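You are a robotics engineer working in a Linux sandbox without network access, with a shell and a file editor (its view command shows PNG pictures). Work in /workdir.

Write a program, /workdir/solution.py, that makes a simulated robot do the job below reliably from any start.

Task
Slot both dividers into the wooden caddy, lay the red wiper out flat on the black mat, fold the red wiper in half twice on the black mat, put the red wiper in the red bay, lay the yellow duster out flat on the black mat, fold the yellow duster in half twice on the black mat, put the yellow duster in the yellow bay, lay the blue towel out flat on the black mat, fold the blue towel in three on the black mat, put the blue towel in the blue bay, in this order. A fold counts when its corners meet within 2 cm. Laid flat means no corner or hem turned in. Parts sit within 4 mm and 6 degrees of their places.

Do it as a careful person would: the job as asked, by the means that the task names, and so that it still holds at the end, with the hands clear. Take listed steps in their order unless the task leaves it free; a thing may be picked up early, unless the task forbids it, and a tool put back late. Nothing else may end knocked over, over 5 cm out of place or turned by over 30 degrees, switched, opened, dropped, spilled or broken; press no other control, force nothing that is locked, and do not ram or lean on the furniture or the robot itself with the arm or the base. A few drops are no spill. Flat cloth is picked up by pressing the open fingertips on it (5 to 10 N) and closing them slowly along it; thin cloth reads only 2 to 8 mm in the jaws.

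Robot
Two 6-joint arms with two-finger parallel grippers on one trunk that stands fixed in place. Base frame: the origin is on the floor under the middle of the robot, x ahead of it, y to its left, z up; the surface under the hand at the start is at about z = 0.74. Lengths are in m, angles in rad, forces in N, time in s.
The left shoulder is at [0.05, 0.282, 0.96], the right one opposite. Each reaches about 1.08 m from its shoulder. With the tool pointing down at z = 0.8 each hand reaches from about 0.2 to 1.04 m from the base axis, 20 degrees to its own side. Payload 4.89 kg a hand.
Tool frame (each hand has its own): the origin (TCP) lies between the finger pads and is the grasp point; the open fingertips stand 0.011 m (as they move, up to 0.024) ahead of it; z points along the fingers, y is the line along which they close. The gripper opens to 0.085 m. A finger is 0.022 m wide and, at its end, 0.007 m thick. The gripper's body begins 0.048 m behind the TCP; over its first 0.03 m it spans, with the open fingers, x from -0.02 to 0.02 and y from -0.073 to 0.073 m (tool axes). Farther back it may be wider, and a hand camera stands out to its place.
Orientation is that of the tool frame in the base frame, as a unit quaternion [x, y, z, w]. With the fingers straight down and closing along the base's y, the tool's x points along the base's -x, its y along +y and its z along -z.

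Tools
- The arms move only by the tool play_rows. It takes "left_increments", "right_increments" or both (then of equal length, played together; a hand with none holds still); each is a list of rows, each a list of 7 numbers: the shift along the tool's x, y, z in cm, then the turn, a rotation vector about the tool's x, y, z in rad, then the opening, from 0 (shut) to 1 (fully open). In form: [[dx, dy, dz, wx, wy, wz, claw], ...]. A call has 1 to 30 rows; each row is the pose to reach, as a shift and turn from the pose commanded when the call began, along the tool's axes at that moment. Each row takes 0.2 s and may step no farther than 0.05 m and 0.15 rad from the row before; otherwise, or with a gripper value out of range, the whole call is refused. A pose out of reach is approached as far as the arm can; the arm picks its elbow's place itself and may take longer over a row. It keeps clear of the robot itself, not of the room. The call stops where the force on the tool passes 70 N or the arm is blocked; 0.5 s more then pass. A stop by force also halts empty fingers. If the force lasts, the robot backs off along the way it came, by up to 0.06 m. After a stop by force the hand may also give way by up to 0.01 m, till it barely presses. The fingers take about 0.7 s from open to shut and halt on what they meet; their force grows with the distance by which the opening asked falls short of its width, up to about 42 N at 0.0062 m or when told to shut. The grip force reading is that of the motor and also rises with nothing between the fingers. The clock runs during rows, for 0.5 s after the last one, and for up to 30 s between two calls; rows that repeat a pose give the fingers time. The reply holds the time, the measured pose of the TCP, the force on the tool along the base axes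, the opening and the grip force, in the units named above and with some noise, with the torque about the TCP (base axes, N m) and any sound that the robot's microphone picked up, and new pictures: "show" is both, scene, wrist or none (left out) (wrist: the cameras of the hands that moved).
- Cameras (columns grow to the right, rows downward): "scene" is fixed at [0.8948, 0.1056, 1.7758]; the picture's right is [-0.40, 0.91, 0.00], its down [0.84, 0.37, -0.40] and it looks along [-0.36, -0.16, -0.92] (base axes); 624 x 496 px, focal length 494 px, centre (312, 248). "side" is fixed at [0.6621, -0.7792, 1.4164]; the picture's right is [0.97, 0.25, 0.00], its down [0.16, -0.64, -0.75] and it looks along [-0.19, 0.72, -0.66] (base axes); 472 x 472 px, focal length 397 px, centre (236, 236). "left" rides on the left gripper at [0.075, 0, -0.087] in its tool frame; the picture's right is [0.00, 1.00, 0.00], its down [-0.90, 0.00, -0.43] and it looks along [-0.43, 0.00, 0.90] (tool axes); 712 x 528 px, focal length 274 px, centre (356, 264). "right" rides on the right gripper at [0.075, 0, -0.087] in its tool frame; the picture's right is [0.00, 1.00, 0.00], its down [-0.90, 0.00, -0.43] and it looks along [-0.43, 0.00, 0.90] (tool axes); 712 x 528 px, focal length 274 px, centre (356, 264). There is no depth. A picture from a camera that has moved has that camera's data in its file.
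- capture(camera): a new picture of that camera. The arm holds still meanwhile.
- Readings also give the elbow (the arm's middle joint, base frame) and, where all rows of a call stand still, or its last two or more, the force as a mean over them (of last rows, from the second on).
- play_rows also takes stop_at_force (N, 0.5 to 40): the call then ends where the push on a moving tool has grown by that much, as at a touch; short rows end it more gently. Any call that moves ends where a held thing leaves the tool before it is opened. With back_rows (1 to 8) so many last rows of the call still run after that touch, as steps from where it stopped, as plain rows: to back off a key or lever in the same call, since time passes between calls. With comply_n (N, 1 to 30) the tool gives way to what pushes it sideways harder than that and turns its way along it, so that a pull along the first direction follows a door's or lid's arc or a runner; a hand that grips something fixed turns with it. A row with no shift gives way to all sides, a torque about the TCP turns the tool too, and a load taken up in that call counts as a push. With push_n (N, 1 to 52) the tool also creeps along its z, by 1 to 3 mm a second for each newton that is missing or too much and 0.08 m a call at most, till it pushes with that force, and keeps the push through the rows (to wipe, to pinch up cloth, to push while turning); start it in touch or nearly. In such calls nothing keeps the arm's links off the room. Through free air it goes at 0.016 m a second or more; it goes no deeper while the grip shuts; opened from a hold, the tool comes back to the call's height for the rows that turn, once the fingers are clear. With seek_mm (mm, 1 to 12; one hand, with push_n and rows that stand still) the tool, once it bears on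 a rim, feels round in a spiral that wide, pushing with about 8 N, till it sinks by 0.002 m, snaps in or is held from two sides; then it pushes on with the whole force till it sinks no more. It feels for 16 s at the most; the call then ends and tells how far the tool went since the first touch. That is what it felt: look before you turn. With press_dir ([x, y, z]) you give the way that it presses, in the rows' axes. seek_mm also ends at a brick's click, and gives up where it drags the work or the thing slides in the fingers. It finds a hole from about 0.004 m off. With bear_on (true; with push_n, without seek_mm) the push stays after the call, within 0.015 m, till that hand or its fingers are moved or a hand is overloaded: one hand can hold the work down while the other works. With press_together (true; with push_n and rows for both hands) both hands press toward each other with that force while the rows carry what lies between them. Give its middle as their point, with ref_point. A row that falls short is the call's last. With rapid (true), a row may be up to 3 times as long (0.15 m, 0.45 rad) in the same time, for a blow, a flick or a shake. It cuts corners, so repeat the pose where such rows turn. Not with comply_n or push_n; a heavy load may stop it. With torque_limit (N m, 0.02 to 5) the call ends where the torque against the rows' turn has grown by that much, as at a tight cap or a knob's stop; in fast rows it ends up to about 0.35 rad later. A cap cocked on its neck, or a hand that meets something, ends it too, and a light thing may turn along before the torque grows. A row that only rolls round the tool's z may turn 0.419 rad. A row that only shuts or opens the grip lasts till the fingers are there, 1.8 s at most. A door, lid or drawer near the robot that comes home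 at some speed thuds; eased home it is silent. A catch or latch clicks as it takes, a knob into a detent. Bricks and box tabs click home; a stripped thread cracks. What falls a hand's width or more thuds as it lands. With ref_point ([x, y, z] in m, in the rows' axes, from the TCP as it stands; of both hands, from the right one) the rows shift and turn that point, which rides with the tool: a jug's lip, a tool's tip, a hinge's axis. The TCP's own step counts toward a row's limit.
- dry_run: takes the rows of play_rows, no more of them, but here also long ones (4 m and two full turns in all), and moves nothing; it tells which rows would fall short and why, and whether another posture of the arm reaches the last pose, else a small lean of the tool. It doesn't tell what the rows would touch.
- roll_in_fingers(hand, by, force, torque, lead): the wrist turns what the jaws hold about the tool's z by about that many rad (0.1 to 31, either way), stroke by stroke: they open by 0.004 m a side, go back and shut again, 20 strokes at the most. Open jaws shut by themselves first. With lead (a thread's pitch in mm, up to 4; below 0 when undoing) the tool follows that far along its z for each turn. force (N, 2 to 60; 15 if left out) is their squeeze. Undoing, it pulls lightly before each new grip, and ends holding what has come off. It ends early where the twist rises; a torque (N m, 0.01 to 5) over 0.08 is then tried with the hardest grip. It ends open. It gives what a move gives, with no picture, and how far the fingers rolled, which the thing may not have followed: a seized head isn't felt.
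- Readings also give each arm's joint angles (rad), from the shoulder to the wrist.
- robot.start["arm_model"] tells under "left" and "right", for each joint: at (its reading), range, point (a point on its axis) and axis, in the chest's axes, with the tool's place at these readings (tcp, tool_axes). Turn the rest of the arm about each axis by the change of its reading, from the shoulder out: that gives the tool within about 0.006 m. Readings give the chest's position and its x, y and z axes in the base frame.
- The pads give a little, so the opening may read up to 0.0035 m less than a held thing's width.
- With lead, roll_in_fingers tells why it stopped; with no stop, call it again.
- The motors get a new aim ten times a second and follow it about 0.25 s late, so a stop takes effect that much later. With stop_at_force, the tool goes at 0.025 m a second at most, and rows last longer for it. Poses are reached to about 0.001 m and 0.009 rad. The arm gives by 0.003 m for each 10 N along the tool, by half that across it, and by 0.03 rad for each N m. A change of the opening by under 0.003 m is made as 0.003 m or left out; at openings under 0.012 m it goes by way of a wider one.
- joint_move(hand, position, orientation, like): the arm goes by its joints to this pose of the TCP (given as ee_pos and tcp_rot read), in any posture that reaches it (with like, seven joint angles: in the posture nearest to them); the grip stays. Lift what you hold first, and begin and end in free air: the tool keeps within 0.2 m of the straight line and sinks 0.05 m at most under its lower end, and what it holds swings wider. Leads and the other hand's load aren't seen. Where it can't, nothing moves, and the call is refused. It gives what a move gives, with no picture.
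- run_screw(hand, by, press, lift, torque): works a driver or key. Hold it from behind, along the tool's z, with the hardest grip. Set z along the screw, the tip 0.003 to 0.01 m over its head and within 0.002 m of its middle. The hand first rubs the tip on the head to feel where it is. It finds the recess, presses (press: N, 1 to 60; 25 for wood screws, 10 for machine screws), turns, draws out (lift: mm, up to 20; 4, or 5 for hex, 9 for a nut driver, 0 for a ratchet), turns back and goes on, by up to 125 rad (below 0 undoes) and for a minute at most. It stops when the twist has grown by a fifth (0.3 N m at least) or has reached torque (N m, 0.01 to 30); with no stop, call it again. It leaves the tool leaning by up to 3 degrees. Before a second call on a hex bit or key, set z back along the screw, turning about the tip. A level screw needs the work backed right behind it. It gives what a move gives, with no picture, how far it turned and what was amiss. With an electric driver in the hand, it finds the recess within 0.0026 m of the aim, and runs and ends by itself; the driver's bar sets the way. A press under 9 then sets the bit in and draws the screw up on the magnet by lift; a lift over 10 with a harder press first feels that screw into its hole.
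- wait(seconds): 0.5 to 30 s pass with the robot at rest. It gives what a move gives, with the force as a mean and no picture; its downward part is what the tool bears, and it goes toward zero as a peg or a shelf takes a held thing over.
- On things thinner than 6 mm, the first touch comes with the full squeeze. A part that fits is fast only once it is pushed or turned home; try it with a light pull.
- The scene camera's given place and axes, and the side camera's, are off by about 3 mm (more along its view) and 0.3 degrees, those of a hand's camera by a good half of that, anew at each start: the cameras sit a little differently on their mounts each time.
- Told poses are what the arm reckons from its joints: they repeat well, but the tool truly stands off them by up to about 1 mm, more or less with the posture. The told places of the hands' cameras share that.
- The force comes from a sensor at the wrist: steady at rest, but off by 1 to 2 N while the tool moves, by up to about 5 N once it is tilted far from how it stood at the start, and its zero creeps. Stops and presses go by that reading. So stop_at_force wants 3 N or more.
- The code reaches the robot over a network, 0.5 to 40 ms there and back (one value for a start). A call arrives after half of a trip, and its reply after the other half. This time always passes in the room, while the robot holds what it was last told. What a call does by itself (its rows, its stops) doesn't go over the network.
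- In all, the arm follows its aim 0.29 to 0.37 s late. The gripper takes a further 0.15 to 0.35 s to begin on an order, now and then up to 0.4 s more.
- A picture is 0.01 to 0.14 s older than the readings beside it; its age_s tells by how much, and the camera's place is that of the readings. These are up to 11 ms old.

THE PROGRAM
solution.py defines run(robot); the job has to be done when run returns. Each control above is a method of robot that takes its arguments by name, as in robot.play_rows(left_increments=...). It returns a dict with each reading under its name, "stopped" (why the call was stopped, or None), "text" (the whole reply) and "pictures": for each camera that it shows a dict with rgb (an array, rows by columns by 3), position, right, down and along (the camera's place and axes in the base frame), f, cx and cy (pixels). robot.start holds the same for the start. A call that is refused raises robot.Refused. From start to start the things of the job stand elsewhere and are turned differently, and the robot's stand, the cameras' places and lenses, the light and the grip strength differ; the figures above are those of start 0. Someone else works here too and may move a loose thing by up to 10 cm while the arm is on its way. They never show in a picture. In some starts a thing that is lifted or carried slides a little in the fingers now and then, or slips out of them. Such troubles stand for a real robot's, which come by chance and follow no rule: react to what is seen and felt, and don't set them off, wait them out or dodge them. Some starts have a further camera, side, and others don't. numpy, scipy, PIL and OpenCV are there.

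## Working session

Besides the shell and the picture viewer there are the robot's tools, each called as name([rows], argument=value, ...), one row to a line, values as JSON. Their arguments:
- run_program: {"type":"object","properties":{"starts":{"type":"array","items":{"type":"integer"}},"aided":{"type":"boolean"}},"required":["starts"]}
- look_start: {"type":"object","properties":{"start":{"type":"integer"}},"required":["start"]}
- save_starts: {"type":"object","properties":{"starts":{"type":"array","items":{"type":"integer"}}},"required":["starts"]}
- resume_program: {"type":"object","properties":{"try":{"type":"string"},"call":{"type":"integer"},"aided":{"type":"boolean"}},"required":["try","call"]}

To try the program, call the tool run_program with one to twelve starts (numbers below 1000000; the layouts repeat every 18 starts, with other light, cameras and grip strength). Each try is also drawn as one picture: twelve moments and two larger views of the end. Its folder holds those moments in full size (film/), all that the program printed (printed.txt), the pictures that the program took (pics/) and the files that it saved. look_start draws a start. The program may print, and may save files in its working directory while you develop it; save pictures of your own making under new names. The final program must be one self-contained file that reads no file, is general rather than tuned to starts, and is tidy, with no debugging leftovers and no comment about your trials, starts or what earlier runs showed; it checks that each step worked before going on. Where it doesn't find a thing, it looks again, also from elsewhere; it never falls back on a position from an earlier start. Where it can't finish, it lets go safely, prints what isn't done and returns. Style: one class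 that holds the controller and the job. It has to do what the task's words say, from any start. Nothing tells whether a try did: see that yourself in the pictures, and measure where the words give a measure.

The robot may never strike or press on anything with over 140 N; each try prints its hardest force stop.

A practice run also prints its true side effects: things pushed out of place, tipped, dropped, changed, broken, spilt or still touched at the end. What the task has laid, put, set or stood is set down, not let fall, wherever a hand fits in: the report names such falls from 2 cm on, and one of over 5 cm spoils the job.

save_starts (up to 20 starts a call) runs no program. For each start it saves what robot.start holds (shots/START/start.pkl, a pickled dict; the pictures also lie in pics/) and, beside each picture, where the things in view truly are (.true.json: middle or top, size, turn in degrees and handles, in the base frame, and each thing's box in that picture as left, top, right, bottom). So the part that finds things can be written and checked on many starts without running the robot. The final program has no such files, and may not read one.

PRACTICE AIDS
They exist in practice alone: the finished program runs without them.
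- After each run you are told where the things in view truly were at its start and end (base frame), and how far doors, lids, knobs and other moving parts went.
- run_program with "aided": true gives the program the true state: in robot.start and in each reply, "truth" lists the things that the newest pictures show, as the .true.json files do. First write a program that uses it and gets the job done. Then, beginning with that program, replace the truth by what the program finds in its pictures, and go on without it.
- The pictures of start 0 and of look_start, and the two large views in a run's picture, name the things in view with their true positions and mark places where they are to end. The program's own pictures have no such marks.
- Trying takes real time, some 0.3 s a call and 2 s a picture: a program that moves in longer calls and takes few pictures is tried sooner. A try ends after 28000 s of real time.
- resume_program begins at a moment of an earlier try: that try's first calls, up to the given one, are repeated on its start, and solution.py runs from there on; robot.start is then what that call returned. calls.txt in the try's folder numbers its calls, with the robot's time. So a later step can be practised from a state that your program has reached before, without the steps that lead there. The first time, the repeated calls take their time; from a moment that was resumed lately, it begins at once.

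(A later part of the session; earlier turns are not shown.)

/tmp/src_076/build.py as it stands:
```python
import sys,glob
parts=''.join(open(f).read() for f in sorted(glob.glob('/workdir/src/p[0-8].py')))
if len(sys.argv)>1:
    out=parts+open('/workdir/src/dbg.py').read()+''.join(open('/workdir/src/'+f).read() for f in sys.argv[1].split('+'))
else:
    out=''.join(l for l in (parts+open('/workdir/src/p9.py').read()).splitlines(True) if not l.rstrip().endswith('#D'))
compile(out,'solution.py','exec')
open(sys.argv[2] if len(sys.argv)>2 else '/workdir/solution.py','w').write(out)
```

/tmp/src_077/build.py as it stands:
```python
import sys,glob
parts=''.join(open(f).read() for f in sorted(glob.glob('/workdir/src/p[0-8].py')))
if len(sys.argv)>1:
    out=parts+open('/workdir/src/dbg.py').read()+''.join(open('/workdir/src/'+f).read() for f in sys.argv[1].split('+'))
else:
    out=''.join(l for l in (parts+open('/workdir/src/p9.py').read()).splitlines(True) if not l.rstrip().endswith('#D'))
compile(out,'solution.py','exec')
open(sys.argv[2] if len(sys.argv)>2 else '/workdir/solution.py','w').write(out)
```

View /workdir/dev/m.png

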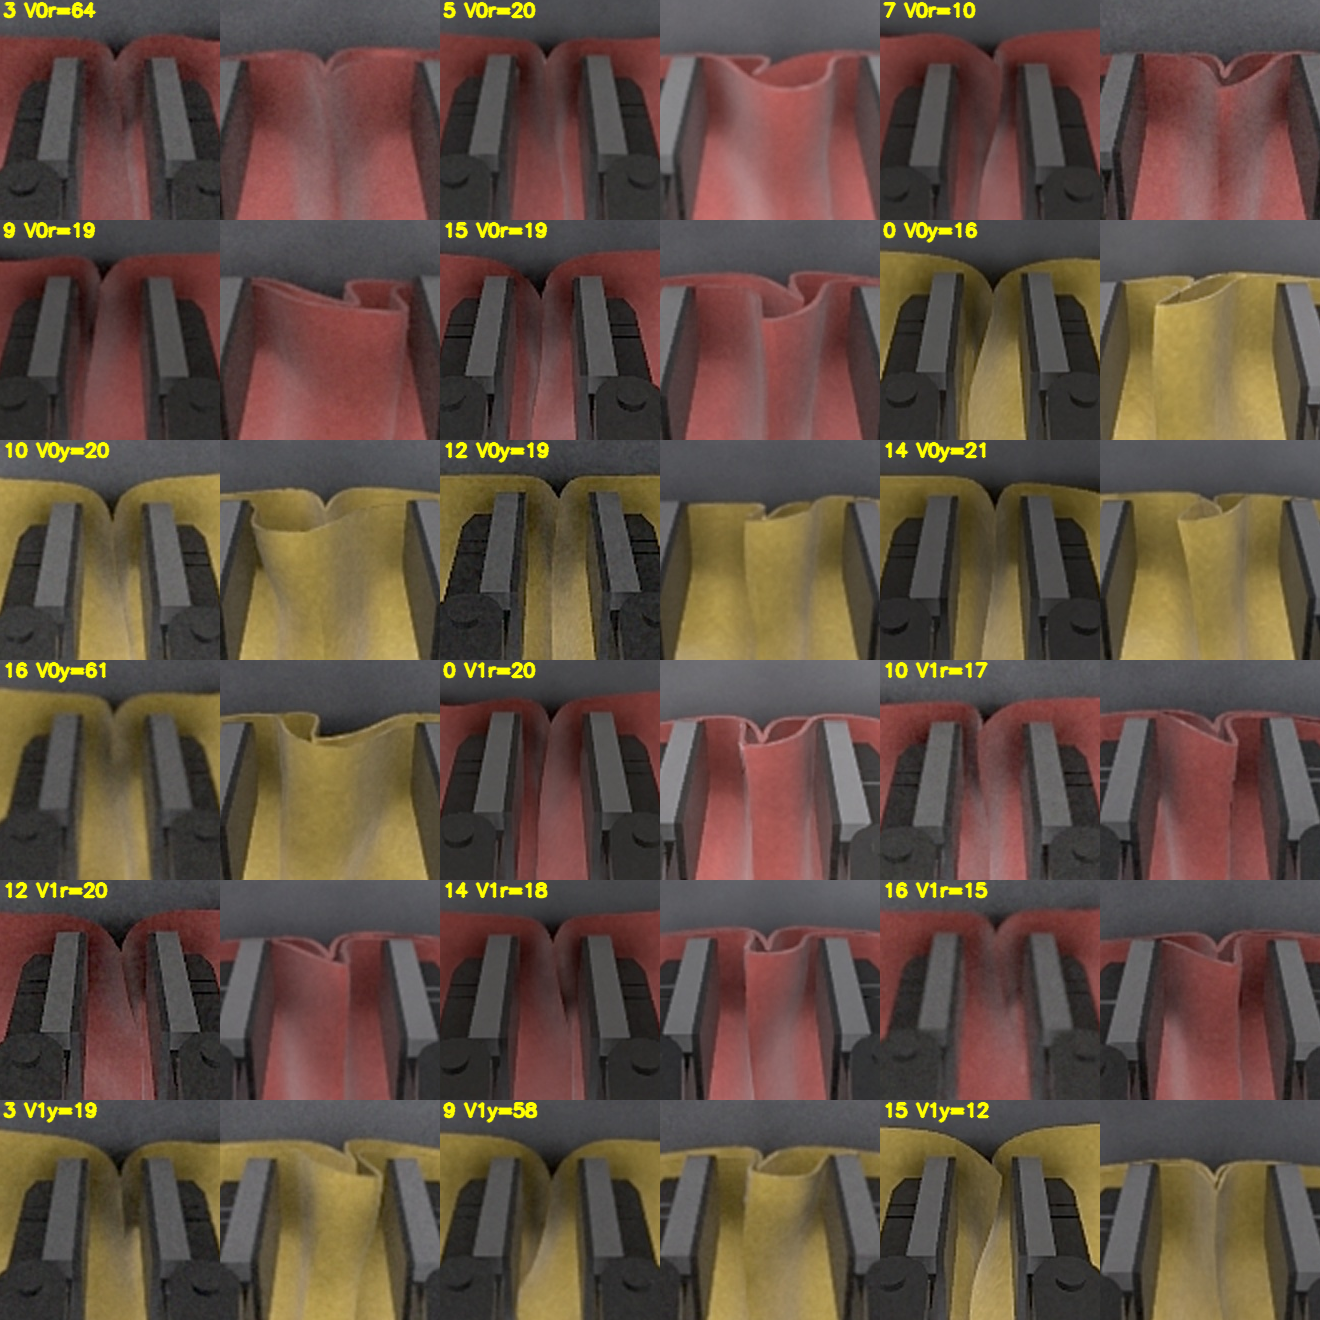

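```bash
cd /workdir; wc -l src/*.py; cat src/build.py; cat src/p0.py
```

```text
     8 src/build.py
   131 src/dbg.py
    12 src/e102.py
    21 src/e111.py
     8 src/e112.py
    13 src/e115.py
    12 src/e116.py
     7 src/e20.py
    68 src/e21.py
     5 src/e22.py
    14 src/e24.py
    37 src/e25.py
     8 src/e29.py
    34 src/e30.py
    27 src/e31.py
    26 src/e32.py
    34 src/e33.py
    46 src/e39.py
    28 src/e41.py
     6 src/e43.py
     8 src/e45.py
    17 src/e77.py
    52 src/fake.py
     1 src/nil.py
   237 src/p0.py
   161 src/p1.py
   318 src/p2.py
   180 src/p3.py
   123 src/p4.py
   218 src/p5.py
   172 src/p6.py
    64 src/p8.py
    25 src/p9.py
     6 src/x101.py
     9 src/x103.py
    25 src/x108.py
    13 src/x110.py
    18 src/x113.py
    52 src/x21.py
    27 src/x39.py
    75 src/x43.py
    28 src/x52.py
    42 src/x54.py
    53 src/x58.py
    23 src/x60.py
    11 src/x62.py
    57 src/x66.py
    41 src/x67.py
    19 src/x68.py
    17 src/x70.py
    19 src/x71.py
    34 src/x72.py
    32 src/x75.py
    14 src/x79.py
    29 src/x80.py
    24 src/x84.py
    35 src/x85.py
    32 src/x87.py
    21 src/x95.py
    30 src/x97.py
    40 src/x98.py
  2947 total
import sys,glob
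parts=''.join(open(f).read() for f in sorted(glob.glob('/workdir/src/p[0-9].py')))
if len(sys.argv)>1:
    out=parts+open('/workdir/src/dbg.py').read()+''.join(open('/workdir/src/'+f).read() for f in sys.argv[1].split('+'))
else:
    out=''.join(l for l in parts.splitlines(True) if not l.rstrip().endswith('#D'))
compile(out,'solution.py','exec')
open(sys.argv[2] if len(sys.argv)>2 else '/workdir/solution.py','w').write(out)
"""Slot two dividers into a caddy, then lay out, fold and stow three cloths."""
import contextlib
import itertools
import re

import cv2
import numpy as np
from scipy import ndimage
from scipy.spatial.transform import Rotation

HANDS = ("left", "right")
SIDE = {"left": 1, "right": -1}
OTHER = {"left": "right", "right": "left"}
BRISK = dict(step=0.07, turn=0.3, rapid=True)   # pace for moves through free air
SWING = 5                   # rows that one swing of a hanging cloth lasts; moves of that length leave it still
UP = np.array([0.0, 0.0, 1.0])
AHEAD = np.array([1.0, 0.0])
TABLE = 0.74                # height of the work surface
JAW = 0.085                 # full opening of a gripper
FINGERTIP = 0.024           # nearly shut fingertips stand this far ahead of the TCP
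MAT_SIZE, MAT_THICKNESS = 0.33, 0.004
PINCH = 0.04                # opening with which flat cloth is pinched up
WEDGED = 0.0065             # shut jaws that read more than this have cloth wedged crosswise between them
HEM_INSET = 0.016           # a finger this far in from a hem stands fully on the cloth
NARROW = 0.013              # opening with which the fingertips press and wipe
CLOTHS = {"red": (0.255, 0.255), "yellow": (0.255, 0.255), "blue": (0.255, 0.276)}
LINES = ((0, 1), (1, 2), (2, 3), (3, 0), (0, 2), (1, 3))    # the hems and diagonals of a cloth, by their corners
COLOURS = {"red": (2, 15, 0.42), "yellow": (47, 11, 0.45), "blue": (216, 16, 0.3)}  # hue, its spread, least saturation

# The caddy in its own axes, x along its long sides. Boxes are (middle x, middle y, size x, size y).
CADDY = (0, 0, 0.394, 0.324)
PATCHES = {"red": (-0.095, 0.07, 0.158, 0.142), "yellow": (0.095, 0.07, 0.158, 0.142), "blue": (0, -0.085, 0.348, 0.11)}
SLOTS = {"long": (0, -0.016, 0.372, 0.006), "short": (0, 0.0695, 0.006, 0.163)}
FLOOR, POSTS, RIM = TABLE + 0.006, TABLE + 0.04, TABLE + 0.044
DIVIDER_HEIGHT, DIVIDER_TOP = 0.048, TABLE + 0.056      # the top of one that stands in the rest


class CaddyJob:
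    """The controller and the job. A step that goes wrong raises RuntimeError and is tried again."""

    def __init__(self, robot):
        self.robot = robot
        self.state = dict(robot.start)
        self.pos, self.rot, self.gap = {}, {}, {}   # what each hand was last told
        self.unsure = set()                         # hands whose aim the robot has changed by itself
        for hand in HANDS:
            self.pos[hand], self.rot[hand] = self.measured(hand)
            self.gap[hand] = min(JAW, self.opening(hand))
            self.gap[hand] *= self.gap[hand] > 0.012  #D
        self.mat = self.caddy = None
        self.casts = {}                             # each camera's colour cast
        self.mounts = {}                            # how far each hand's camera sits from its told place, in tool axes
        self.missed = []                            # places where a pinch has just come up empty

    # ------------------------------------------------------------------ geometry

    @staticmethod
    def unit(v):
        return np.asarray(v, float) / max(np.linalg.norm(v), 1e-9)

    @staticmethod
    def distance(a, b):
        """Distance as seen from above."""
        return float(np.hypot(a[0] - b[0], a[1] - b[1]))

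    @staticmethod
    def heading(v):
        return float(np.arctan2(v[1], v[0]))

    @staticmethod
    def toward(angle):
        return np.array([np.cos(angle), np.sin(angle)])

    @staticmethod
    def left_of(v):
        return np.array([-v[1], v[0]])

    @staticmethod
    def wrap(angle, period=2 * np.pi):
        return (angle + period / 2) % period - period / 2

    @staticmethod
    def at(xy, z):
        return np.array([xy[0], xy[1], z], float)

    @staticmethod
    def spin(angle):
        return Rotation.from_rotvec(UP * angle)

    @staticmethod
    def down(yaw=0.0, pitch=0.0, roll=0.0):
        """Fingers down and closing across the heading yaw; pitch leans the wrist toward that heading."""
        return Rotation.from_euler("ZYX", [yaw, np.pi + pitch, roll])

    def yaw(self, rot):
        return self.wrap(self.heading(rot.apply([0, 1, 0])) - np.pi / 2)

    @staticmethod
    def retreat(gap):
        """How far the fingertips draw back as the fingers swing open."""
        return 0.057 - np.sqrt(0.057 ** 2 - (gap / 2 - 0.006) ** 2)

    def tips(self, xy, z, yaw, pitch=0.0, gap=None, lean=(0, 0)):
        """The waypoint that puts the lowest edge of the fingertips at height z over xy, the wrist tilted by lean."""
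        rot = Rotation.from_rotvec(self.at(self.left_of(lean), 0)) * self.down(yaw, pitch)
        edge = np.abs(rot.as_matrix()[2, :2]) @ [0.011, 0.007 + (gap or 0) / 2]
        return self.at(xy, z + edge) - rot.apply(UP * FINGERTIP), rot, gap

    # ------------------------------------------------------------------ the arms

    @staticmethod
    def arm_base(hand):
        return np.array([0.06, 0.42 * SIDE[hand], 0.96])

    def easy_yaw(self, hand, pos):
        """The yaw at which the last joint is in the middle of its range."""
        reach = np.asarray(pos[:2]) - self.arm_base(hand)[:2]
        return self.heading(reach) + SIDE[hand] * np.arcsin(min(1.0, 0.127 / np.linalg.norm(reach)))

    def unwound(self, hand, pos, yaw):
        middle = self.easy_yaw(hand, pos)
        return middle + self.wrap(yaw - middle)

    def within_twist(self, hand, pos, yaw):
        middle = self.easy_yaw(hand, pos)
        return float(np.clip(yaw, middle - 2.96, middle + 2.96))

    def wrist(self, hand, pos, rot):
        """The three wrist joints, from the tool inward."""
        outer = pos - rot.apply(UP * 0.242)
        normal = self.at(self.left_of(self.toward(self.easy_yaw(hand, outer))), 0)
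        middle = outer - 0.1 * self.unit(np.cross(rot.apply(UP), normal))
        return outer, middle, middle + SIDE[hand] * 0.127 * normal

    def reaches(self, hand, pos, rot, *_):
        outer, middle, inner = self.wrist(hand, pos, rot) - self.arm_base(hand)
        return np.linalg.norm(inner) < 0.805 and np.linalg.norm(outer) > 0.288 and min(middle[0], outer[0] - 0.05) > 0.06

    def nearest(self, hand, pos):
        """The place nearest to pos that a hand reaches with its fingers down."""
        inward = self.at(self.unit((self.arm_base(hand) - pos)[:2]), 0)
        places = (pos + inward * shift for shift in sorted(np.arange(-0.2, 0.6, 0.01), key=abs))
        return next((place for place in (pos, *places) if self.reaches(hand, place, self.down())), pos)

    def clearance(self, poses):
        """The least room between the two hands and wrists, each taken as a set of balls."""
        hand_balls = (((0, 0.045, -0.055), 0.025), ((0, -0.045, -0.055), 0.025), ((0.075, 0, -0.095), 0.028),
                      ((-0.04, 0, -0.12), 0.03), ((0, 0, -0.12), 0.045), ((0, 0, -0.18), 0.045))
        balls = []
        for hand, (pos, rot, *_) in poses.items():
            outer, middle, inner = self.wrist(hand, pos, rot)
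            balls.append([(pos + rot.apply(centre), radius) for centre, radius in hand_balls]
                         + [(outer, 0.055), (middle, 0.055), (middle + 0.3 * (middle - outer), 0.05), (inner, 0.06)])
        return min(np.linalg.norm(p - q) - r - s for (p, r), (q, s) in itertools.product(*balls))

    def measured(self, hand):
        return np.array(self.state[hand + "_ee_pos"]), Rotation.from_quat(self.state[hand + "_tcp_rot"])

    def opening(self, hand):
        return self.state[hand + "_opening"]

    def force(self, hand):
        return np.array(self.state[hand + "_wrist_force"])

    def holds(self, hand):
        return self.gap[hand] == 0 and self.opening(hand) > 0.001

    def play(self, paths, may_slip=False, **options):
        """Play rows given as (position, rotation, gap) in the base frame. True if they ended at a touch."""
        count = max(len(path) for path in paths.values())
        paths = {hand: list(path) + [path[-1]] * (count - len(path)) for hand, path in paths.items()}
        for first in range(0, max(count - 1, 1), 29):
            rows = {}
            for hand, path in paths.items():
                back = self.rot[hand].inv()
                rows[hand + "_increments"] = [
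                    np.r_[100 * back.apply(pos - self.pos[hand]), (back * rot).as_rotvec(), min(gap / JAW, 1)].tolist()
                    for pos, rot, gap in path[first:first + 30]]
            self.state.update(self.robot.play_rows(**rows, **options))
            stopped, short = self.state["stopped"] or "", False
            yielding, row = bool(stopped) or "push_n" in options, re.search(r"row (\d+)", stopped)
            last = min(first + (int(row[1]) if row else 30), count) - 1
            for hand, path in paths.items():
                self.pos[hand], self.rot[hand], self.gap[hand] = path[last]
                pos, rot = self.measured(hand)
                shift, turn = np.linalg.norm(pos - self.pos[hand]), (rot * self.rot[hand].inv()).magnitude()
                short |= shift > 0.03 or turn > 0.14
                if yielding or hand in self.unsure or shift > 0.003:
                    self.pos[hand] = pos
                if turn > 0.03:
                    self.rot[hand] = rot
                (self.unsure.add if yielding else self.unsure.discard)(hand)
            if "left the tool" in stopped:
                if not may_slip and any(self.gap[hand] == 0 and not self.holds(hand) for hand in paths):
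                    raise RuntimeError("something slipped out of the fingers")
                return self.move({hand: path[last:] for hand, path in paths.items()}, may_slip=may_slip, **options)
            if stopped and "stop_at_force" in options:
                return True
            if stopped or (short and "push_n" not in options):
                raise RuntimeError(stopped or "a pose is out of reach")
        return False

    def move(self, routes, step=0.045, turn=0.135, beat=1, **options):
        """Take each hand through its waypoints (position, rotation, gap); what is left out or None stays.

        Each leg lasts a multiple of beat rows.
        """
        paths = {hand: [] for hand in routes}
        now = {hand: (self.pos[hand], self.rot[hand], self.gap[hand]) for hand in routes}
        for leg in range(max(len(route) for route in routes.values())):
            goal, turns, count = {}, {}, 1
            for hand, route in routes.items():
                point = route[min(leg, len(route) - 1)]
                point = (*point, None, None) if isinstance(point, tuple) else (point, None, None)
                goal[hand] = tuple(old if new is None else new for old, new in zip(now[hand], point))
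                (p0, r0, _), (p1, r1, _) = now[hand], goal[hand]
                angle = self.unwound(hand, p1, self.yaw(r1)) - self.unwound(hand, p0, self.yaw(r0))
                lean = ((self.spin(angle) * r0).inv() * r1).as_rotvec()
                turns[hand] = angle, lean
                count = max(count, np.linalg.norm(p1 - p0) / step, (abs(angle) + np.linalg.norm(lean)) / turn)
            for hand in routes:
                (p0, r0, _), (p1, _, gap), (angle, lean) = now[hand], goal[hand], turns[hand]
                paths[hand] += [(p0 + (p1 - p0) * f, self.spin(angle * f) * r0 * Rotation.from_rotvec(lean * f), gap)
                                for f in np.linspace(0, 1, beat * int(np.ceil(count / beat)) + 1)[1:]]
            now = goal
        return self.play(paths, **options)

    def go(self, hand, pos=None, rot=None, gap=None, **options):
        return self.move({hand: [(pos, rot, gap)]}, **options)

    def rise(self, hands=HANDS, height=0.1):
        self.move({hand: [self.at(self.pos[hand], max(self.pos[hand][2], TABLE + height))] for hand in hands})

    def aside(self, hand):
        """Where a hand waits while the other one works over the mat."""
        return self.mat + [0.03, SIDE[hand] * 0.38, 0.27], self.down(), JAW
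```

```bash
cd /workdir; cat src/p3.py src/p6.py
```

```text
    # ------------------------------------------------------------------ handling cloth
    # A grip is a dict: the point to pinch, the direction "out" along which the fingers close (toward the
    # loose flap beside the ridge), and the yaw and pitch of the hand. It may also tell by how much the wrist
    # rolls toward "out", the slant at which the hand comes down, and how far it gives way as it closes,
    # so that one finger stays put.

    def surface(self, point):
        on_mat = np.abs(np.asarray(point[:2]) - self.mat[:2]).max() < MAT_SIZE / 2 + 0.02
        return self.mat[2] - (0 if on_mat else MAT_THICKNESS)

    @staticmethod
    def hem_grip(corner, side, inset=0.028):
        """The grip near a corner whose ridge runs beside the given one of its two hems."""
        along, across = corner["sides"][side], corner["sides"][1 - side]
        return dict(point=corner["point"] + along * HEM_INSET + across * inset, out=-across, give=across * PINCH / 2)

    def stances(self, hand, grip, goal, turn, leans=(0.0,)):
        """The (cost, yaw, pitch) with which a hand can take a grip and bring it to goal, turning by turn."""
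        if "yaw" in grip:
            options = [(self.unwound(hand, grip["point"], grip["yaw"]), grip["pitch"])]
        else:
            options = itertools.product(self.heading(grip["out"]) + np.pi * np.arange(-2.5, 3), leans)
        found = []
        for yaw, pitch in options:
            strain = max(abs(yaw - self.easy_yaw(hand, grip["point"])), abs(yaw + turn - self.easy_yaw(hand, goal)))
            if strain < 2.7 and all(self.reaches(hand, *self.tips(grip["point"], TABLE + z, yaw, pitch)) for z in (0, 0.07)):
                found.append((0.2 * strain + 3 * abs(pitch) + 0.3 * (pitch > 0), yaw, pitch))
        return sorted(found)

    def plan_pair(self, grips):
        """Give two grips the stances with which the hands get side by side untouched. Return the cost or None."""
        line = grips["left"]["point"] - grips["right"]["point"]
        turn, span = self.wrap(np.pi / 2 - self.heading(line)), np.linalg.norm(line)
        middle = grips["right"]["point"] + line / 2
        choices = [self.stances(hand, grips[hand], self.mat + [0, SIDE[hand] * span / 2, 0], turn, (0, -0.3, 0.3))
                   for hand in HANDS]
        for choice in sorted(itertools.product(*choices), key=lambda pair: pair[0][0] + pair[1][0]):
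            room = min(self.clearance({
                hand: self.tips(middle + SIDE[hand] * span / 2 * self.toward(self.heading(line) + turn * f),
                                TABLE, yaw + turn * f, pitch)
                for hand, (_, yaw, pitch) in zip(HANDS, choice)}) for f in (0, 0.3, 0.6, 1))
            if room > 0.022:
                for hand, (_, yaw, pitch) in zip(HANDS, choice):
                    grips[hand] = dict(grips[hand], yaw=yaw, pitch=pitch)
                return choice[0][0] + choice[1][0] + 0.2 * abs(turn)
        return None

    @staticmethod
    def middle(grips):
        return np.mean([grip["point"] for grip in grips.values()], axis=0)

    def abreast(self, first, second):
        """Grips for both hands that close across the line between two points; close together, they lean apart."""
        right, left = sorted((first, second), key=lambda point: point[1] + 0.3 * point[0])
        line = self.unit(left - right)
        pitch = -float(np.clip((0.15 + 0.02 * abs(line[0]) - self.distance(left, right)) * 4.2, 0, 0.42))
        return {hand: dict(point=point, out=SIDE[hand] * line, pitch=pitch,
                           yaw=self.wrap(self.heading(line) - np.pi / 2) - SIDE[hand] * np.pi / 2)
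                for hand, point in zip(HANDS, (left, right))}

    def hold_at(self, hand, grip, height, gap=None):
        """The waypoint for a grip at a height over the mat; the wrist leans further where the reach asks for it."""
        yaw, lean = self.within_twist(hand, grip["point"], grip["yaw"]), grip["out"] * grip.get("roll", 0)
        poses = [self.tips(grip["point"], self.mat[2] + height, yaw, grip["pitch"] + more, gap, lean)
                 for more in (0, -0.1, 0.1, -0.2, 0.2, -0.3, 0.3)]
        return next((pose for pose in poses if self.reaches(hand, *pose)), poses[0])

    def feasible(self, grips):
        poses = {hand: self.hold_at(hand, grip, 0) for hand, grip in grips.items()}
        return all(self.reaches(hand, *pose) for hand, pose in poses.items()) and self.clearance(poses) > 0.004

    def stage(self, grips):
        """Bring the hands over their grips; if one is to stand before the other, they come one by one."""
        poses = {hand: self.hold_at(hand, grips[hand], 0.11) if hand in grips else self.aside(hand) for hand in HANDS}
        if len(grips) == 2 and abs(self.unit(poses["left"][0] - poses["right"][0])[0]) > 0.5:
            (pos, rot, _), now = poses["right"], self.pos["right"]
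            clear = min(self.pos["left"][1] - 0.26, poses["left"][0][1] - 0.26, pos[1] - 0.1)
            self.move({"left": [self.pos["left"], poses["left"]],
                       "right": [np.array([now[0], min(now[1], clear), now[2]]), (np.array([max(pos[0], 0.38), clear, pos[2]]), rot)]},
                      **BRISK)
        self.move({hand: [pose] for hand, pose in poses.items()}, **BRISK)

    def leave(self, hands=HANDS):
        """Open the hands, lift them off the cloth and part them. Taut cloth clings to them, so they first draw together."""
        room = self.clearance({hand: (self.pos[hand], self.rot[hand]) for hand in HANDS})
        closer = self.unit((self.pos["right"] - self.pos["left"])[:2]) * np.clip(room / 2, 0.003, 0.008) * (len(hands) - 1)
        routes = {}
        for hand in hands:
            slack = self.pos[hand] + self.at(SIDE[hand] * closer, 0.018)
            top = self.at(slack, max(slack[2], TABLE + 0.11))
            routes[hand] = [self.pos[hand] + UP * 0.01, *[(slack, None, max(self.gap[hand], 0.034))] * 3,
                            top, top + [0, -0.08 * (hand == "right"), 0.035]]
        self.move(routes)
        line = self.unit(self.pos["right"] - self.pos["left"])
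        if min(self.force(hand) @ line * SIDE[hand] for hand in HANDS) > 3:
            self.move({hand: [route[-2], *[(route[1][0] + self.at(SIDE[hand] * closer, 0), None, 0.06)] * 5, *route[-2:]]
                       for hand, route in routes.items()})

    def approach(self, grips, gap, layers=1):
        """Bring the open fingertips down to just over the cloth."""
        self.move({hand: [self.hold_at(hand, dict(grip, point=grip["point"] - grip.get("slant", 0) * min(height, 0.024)),
                                       self.surface(grip["point"]) - self.mat[2] - self.retreat(gap) + height, gap)
                          for height in (0.068, 0.024, 0.012, 0.002 + 0.0012 * layers)] for hand, grip in grips.items()})

    def press(self, grips, force, stroke=0.0, gap=NARROW):
        """Press the fingertips on the cloth, and stroke outward a little if asked to."""
        self.approach(grips, gap, 2)
        shifts = [0] * 5 + [stroke / 2, stroke, stroke - 0.003, stroke - 0.003] * int(stroke > 0)
        self.play({hand: [(self.pos[hand] + self.at(grip["out"] * shift, 0), self.rot[hand], gap) for shift in shifts]
                   for hand, grip in grips.items()}, push_n=force)

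    def gather(self, grips, gap, narrowed, layers):
        """Press the open fingertips on the cloth and close them along it."""
        self.approach(grips, gap, layers)
        self.play({hand: [(self.pos[hand] + self.at(grip.get("give", (0, 0)), 0) * shut, self.rot[hand], narrowed if shut else gap)
                          for shut in (0, 0, 0, 0, 1, 1)] for hand, grip in grips.items()}, True, push_n=6)

    def lifts(self, grips):
        """Lift a little. True if all hands hold."""
        self.move({hand: [self.pos[hand] + UP * 0.02] for hand in grips}, may_slip=True)
        self.tag += ' o' + '/'.join(f'{self.opening(h) * 1000:.1f}' for h in grips)  #D
        return all(self.holds(hand) for hand in grips)

    def pinch(self, grips, gap=PINCH, layers=1):
        self.gather(grips, gap, 0.0, layers)
        return self.lifts(grips)

    def close_on(self, grips, height):
        """Stop pressing and close on gathered cloth at a height over the mat; that way its layers stay together."""
        poses = {hand: self.hold_at(hand, grip, height) for hand, grip in grips.items()}
        self.move({hand: [self.pos[hand] + UP * 0.004, pose, pose] for hand, pose in poses.items()}, may_slip=True)
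        self.move({hand: [(*pose[:2], 0.0)] * 2 for hand, pose in poses.items()}, may_slip=True)
        return self.lifts(grips)

    def release(self, grips, gap=0.05):
        """Open the fingers while they press on the cloth; the outer one draws the pinched ridge flat again."""
        self.play({hand: [(self.pos[hand], self.rot[hand], 0)] * 4 for hand in grips}, may_slip=True, push_n=5)
        gaps = np.linspace(0, gap, int(gap / 0.007))
        self.play({hand: [(self.pos[hand] + self.at(grip["out"] * wide / 2, -self.retreat(wide)), self.rot[hand], ahead)
                          for wide, ahead in zip(gaps, [*gaps[1:], gap])] for hand, grip in grips.items()})
        self.rise(grips)

    def put_back(self, grips):
        """Undo a pinch where it was made."""
        self.move({hand: [self.pos[hand] - UP * 0.016] for hand in grips}, may_slip=True)
        self.release({hand: dict(grip, out=grip["out"] * ("give" in grip)) for hand, grip in grips.items()})

    def carry(self, grips, path, **options):
        """Move the hands as one through (middle, turn, height over the mat[, roll]). Return the grips as they then are."""
        grips = {hand: dict(grip, point=(self.pos[hand] + self.rot[hand].apply(UP * FINGERTIP))[:2])
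                 for hand, grip in grips.items()}
        routes, moved = {hand: [] for hand in grips}, {}
        for (middle, turn, height, *roll), (hand, grip) in itertools.product(path, grips.items()):
            spin = self.spin(turn).as_matrix()[:2, :2]
            moved[hand] = dict(grip, point=middle + spin @ (grip["point"] - self.middle(grips)),
                               yaw=grip["yaw"] + turn, out=spin @ grip["out"], roll=sum(roll))
            routes[hand].append(self.hold_at(hand, moved[hand], height))
        self.move(routes, **options)
        return moved

    def trail(self, grips, origin, way, path, step=0.025):
        """Draw held cloth in the direction way, through (distance from origin, height over the mat, roll)."""
        grips = {hand: dict(grip, out=way) for hand, grip in grips.items()}
        return self.carry(grips, [(origin + way * along, 0, height, roll) for along, height, roll in path], step=step)

    def lift(self, grips, goal, height):
        """Lift with both hands, swinging them round each other until they are side by side."""
        start, turn = self.middle(grips), self.wrap(np.pi / 2 - self.heading(grips["left"]["point"] - grips["right"]["point"]))
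        return self.carry(grips, [(start + (goal - start) * f, turn * f, height * f ** 0.6) for f in (1 / 3, 2 / 3, 1)])

    def tauten(self, most):
        """Draw the hands apart until the cloth between them pulls, then ease off. True if it did pull."""
        pulled = self.move({hand: [self.pos[hand] + [0, SIDE[hand] * most / 2, 0]] for hand in HANDS},
                           step=0.003, stop_at_force=3)
        pull = (self.force("right") - self.force("left"))[1] / 2
        self.tag += f' d{(self.pos["left"][1] - self.pos["right"][1]) * 1000:.0f} F{pull:.0f}' + '' * pulled + '?' * (not pulled)  #D
        ease = 0.002 + 0.0005 * np.clip(pull, 0, 12)
        self.move({hand: [self.pos[hand] - [0, SIDE[hand] * ease, 0]] for hand in HANDS})
        return pulled

    # ------------------------------------------------------------------ folding

    def ridge_grips(self, quad, share, inset):
        """Grips for both hands on the line that lies a share of the way in from a quad's first side."""
        first, second = (quad[i] + share * (quad[3 - i] - quad[i]) for i in (0, 1))
        line = self.unit(second - first)
        out = -self.left_of(line)
        return {hand: dict(grip, out=out) for hand, grip in self.abreast(first + line * inset, second - line * inset).items()}

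    def check_hold(self, grips, holding):
        if not holding:
            self.put_back(grips)
            raise RuntimeError("a pinch did not take hold")

    def take(self, grips, gap, layers=1):
        self.stage(grips)
        self.check_hold(grips, self.pinch(grips, gap, layers))

    def lay_flap(self, grips, point, way, height=0.006):
        """Set a pinched ridge down with its flap pointing ahead, and draw it flat."""
        path = ((-0.005, 0.04, -0.55), (0.008, 0.023, -0.55), (0, height, -0.45), (0, height, 0))
        grips = self.trail(grips, point, way, path, step=0.015)
        self.spy('down')  #D
        self.release(grips, 0.07)

    def trail_down(self, grips):
        """Trail the two flaps that hang from a held ridge down onto the mat together."""
        self.spy('air')  #D
        path = ((-0.155, 0.12), (-0.15, 0.105), (-0.1, 0.092), (-0.055, 0.076), (-0.01, 0.052), (0.03, 0.028), (0.07, 0.01), (0.095, 0.005))
        return self.trail(grips, self.mat[:2], AHEAD, [(*point, 0.53) for point in path])

    def pinch_ridge(self, quad, share):
        """Pinch up a flat cloth at both ends of the line that lies a share of the way in from its first side."""
        grips = self.ridge_grips(quad, share, 0.014)
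        self.stage(grips)
        self.check_hold(grips, self.pinch(grips) and max(map(self.opening, HANDS)) < WEDGED)
        return grips

    def fold_in_half(self, quad):
        """Hang a cloth from its middle line, which runs like the quad's first side, and lay it down."""
        grips = self.pinch_ridge(quad, 0.5)
        turn, start = self.wrap(np.pi / 2 - self.heading(grips["left"]["point"] - grips["right"]["point"])), self.middle(grips)
        grips = self.carry({hand: dict(grip, out=AHEAD) for hand, grip in grips.items()},
                           [(start - AHEAD * 0.03, turn, 0.06, -0.2), (self.mat[:2] - AHEAD * 0.1, turn, 0.1, -0.2),
                            (self.mat[:2] - AHEAD * 0.13, turn, 0.14, 0)])
        self.tauten(0.02)
        self.pat_down(self.trail_down(grips))

    def fold_again(self, colour, quad):
        """Fold a halved cloth the same way. Its creased end is taken first, which starts an arch at its open end."""
        grips = self.ridge_grips(quad, 0.5, 0.014)
        creased, loose = ({hand: dict(grips[hand], pitch=0.0)} for hand in HANDS)
        self.stage(creased)
        self.gather(creased, *self.V[0], 2)
        self.snap('left')  #D
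        creased["left"]["pitch"] = -0.5
        self.check_hold(creased, self.close_on(creased, 0.005))
        pos, rot, _ = self.hold_at("right", loose["right"], 0.09)
        self.move({"right": [(pos - [0, 0.1, 0], rot), pos, pos, pos]}, **BRISK)
        shift = self.extent(colour, "right", loose["right"]).mean()
        self.note('FOLD', 'c%.1f' % (shift * 1000))  #D
        loose["right"]["point"] = loose["right"]["point"] + loose["right"]["out"] * np.clip(shift, -0.008, 0.008)
        self.gather(loose, *self.V[1], 2)
        self.snap('right')  #D
        self.check_hold(loose, self.close_on(loose, 0.008))
        grips = self.trail_down(self.lift({**creased, **loose}, self.mat[:2] - AHEAD * 0.13, 0.14))
        self.spy('land')  #D
        self.let_go(self.carry(grips, [(self.middle(grips) - AHEAD * 0.003, 0, 0.006, -0.1)]), topple=False)

    def scoop(self, quad):
        """Slip a finger under the middle of a folded cloth's last crease, which faces ahead, and take hold of it."""
        nose, out = quad[:2].mean(0), -self.left_of(self.unit(quad[1] - quad[0]))
        nose = nose - out * np.clip(self.distance(nose, quad[2:].mean(0)) - 0.114, 0.004, 0.015)
        for roll, deeper in ((0.45, 0), (0.55, 0.003), (0.25, 0.007), (0.12, 0.012)):
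            grip = dict(point=nose - out * deeper, out=out, yaw=self.heading(out) + np.pi / 2, pitch=0.0, roll=roll)
            path = [(0.032, 0.06, 0.039), (0.008, 0.012, 0.039), *[(0.005, 0.0005, 0.039)] * 2,
                    *[(0.002, 0.0005, 0.039)] * 2, *[(0, 0.001, 0.018)] * 3]
            self.stage({"right": grip})
            self.move({"right": [self.hold_at("right", dict(grip, point=grip["point"] + out * ahead), height, gap)  #D
                                 for ahead, height, gap in path[:6]]}); self.snap('right', 's'); path = path[5:]  #D
            self.move({"right": [self.hold_at("right", dict(grip, point=grip["point"] + out * ahead), height, gap)
                                 for ahead, height, gap in path]})
            if self.close_on({"right": grip}, 0.004):
                self.snap('right', 's')  #D
                if self.opening("right") < WEDGED:
                    return {"right": grip}
                self.let_go(self.trail({"right": grip}, grip["point"], out, [(0.008, 0.005, roll), (0.005, 0.005, -0.6)]), topple=False)
        raise RuntimeError("the folded cloth cannot be taken up")

    def extent(self, colour, hand, grip):
        """How far the cloth on the mat reaches behind and ahead of a grip, as the hand over it sees it."""
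        ticks = np.arange(-0.145, 0.145, 0.0005)
        grid = grip["point"] + ticks[:, None, None] * grip["out"] + np.linspace(-0.022, 0.022, 45)[:, None] * self.left_of(grip["out"])
        mask = self.colour_mask(self.sample(self.picture(hand), np.dstack([grid, np.full(grid.shape[:2], self.mat[2] + 0.002)])), colour)
        covered = ticks[mask.sum(1) > 3]
        return np.array([covered.min(initial=0), covered.max(initial=0)])

    def fold_in_three(self, colour, quad):
        """Pinch up the line a third of the way in from a quad's first side and lay it on the opposite hem."""
        grips = self.pinch_ridge(quad, 1 / 3)
        start, end = self.middle(grips), quad[2:].mean(0)
        way = self.unit(end - start)
        path = [(0.063 * (1 - np.cos(angle)), 0.008 + 0.06 * np.sin(angle), 0.18 * angle) for angle in (0.8, 1.2, 1.6, 2, 2.3, 2.3, 2.3)]
        grips = self.trail(grips, start, way, path, step=0.02)
        hem = {hand: grip["point"] + way * self.extent(colour, hand, grip)[1] for hand, grip in grips.items()}
        self.note('FOLD', *[int((hem[h] - grips[h]["point"]) @ way * 1000) for h in HANDS])  #D
        turn = self.wrap(self.heading(hem["left"] - hem["right"]) - self.heading(grips["left"]["point"] - grips["right"]["point"]))
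        goal = (hem["left"] + hem["right"]) / 2 - way * 0.031
        self.pat_down(self.carry(grips, [(goal - way * 0.003, turn, 0.025, 0.5), (goal, turn, 0.007, 0.55)], step=0.015))

    def let_go(self, grips, topple=True):
        """Open a little and draw the fingers off: ahead, so that the held crease topples, or along themselves."""
        self.spy('down')  #D
        routes = {}
        for hand, grip in grips.items():
            opened = self.pos[hand] + UP * 0.002
            away = self.at(grip["out"] * 0.035, 0.012) if topple else -self.rot[hand].apply(UP * 0.035)
            routes[hand] = [(None, None, 0.017), opened, opened, opened, opened + away, opened + away + UP * 0.02]
        self.move(routes, step=0.02)
        self.leave(grips)

    def pat_down(self, grips):
        """Let go of a crease, push it over and press it flat."""
        self.let_go(grips)
        out, (left, right) = grips["left"]["out"], (grips[hand]["point"] for hand in HANDS)
        pats = [{"left": dict(point=left + share * (right - left) + out * 0.015, out=out, slant=out,
                              yaw=self.heading(out), pitch=0.0)} for share in (0.2, 0.8)]
        self.stage(pats[0])
        for pat in pats:
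            self.press(pat, 6, gap=0.08)
            self.rise(pat, 0.07)

    def folded(self, colour, size, slack):
        """The quad of a folded cloth, its first side facing ahead, if its size and its shape are true within the two slacks."""
        outline = self.look_at_cloth(colour, (0.11, 0, 0.19))
        flaws = self.survey(colour, outline)
        sides = np.linalg.norm(flaws["quad"] - np.roll(flaws["quad"], -1, 0), axis=1)
        self.judge(sides, flaws)  #D
        if np.abs(sides - np.tile(size, 2)).max() > slack[0] or flaws["astray"] > slack[1] or not self.on_mat(outline):
            raise RuntimeError(f"the corners of the {colour} cloth do not meet")
        return flaws["quad"]

    # ------------------------------------------------------------------ stowing

    def draw_into_bay(self, grips, colour, length, path):
        """Lift a cloth that hangs this long and trail it over the near wall of its bay, from which the path is reckoned."""
        x, y, size, _ = PATCHES[colour]
        wall, way = self.placed(self.caddy, (x - size / 2 - 0.01, y)), self.toward(self.caddy[2])
        out = grips["right"]["out"]
        start, turn = self.middle(grips), self.wrap(self.heading(way) - self.heading(out))
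        self.carry(grips, [(start - out * length * back, 0, length * up + over)
                           for back, up, over in ((0.1, 0.5, 0), (0.7, 1, 0), (0.8, 1, 0.065))], step=0.03)
        grips = self.carry(grips, [(wall - way * 0.05, turn, length + over, 0.45) for over in (0.065, 0.025)], beat=SWING)
        self.spy('air')  #D
        return self.trail(grips, wall, way, path)

    def stow_packet(self, colour, quad):
        path = ((-0.025, 0.122, 0.5), (0.02, 0.1, 0.5), (0.07, 0.06, 0.5), (0.11, 0.024, 0.42), (0.126, 0.009, 0.27))
        self.let_go(self.draw_into_bay(self.scoop(quad), colour, 0.112, path), topple=False)

    def stow_strip(self, colour, quad):
        """Take a cloth that is folded in three by one end and draw it along its bay."""
        quad = self.facing(quad, -np.pi / 2)
        end, out = quad[:2].mean(0), self.unit(quad[:2].mean(0) - quad.mean(0))
        length = 2 * self.distance(end, quad.mean(0))
        grips = {"right": dict(point=end - out * 0.044, out=out, yaw=self.heading(out) + np.pi / 2, pitch=0.0, give=-out * 0.014)}
        self.take(grips, 0.052, 3)
        drop = 0.75 * length
        grips = self.draw_into_bay(grips, colour, drop, ((0.04, drop - 0.01, 0.2), (0.15, 0.1, 0), (0.24, 0.05, -0.2)))
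        way = self.toward(self.caddy[2])
        self.lay_flap(grips, self.middle(grips) + way * 0.02, way, 0.01)
```

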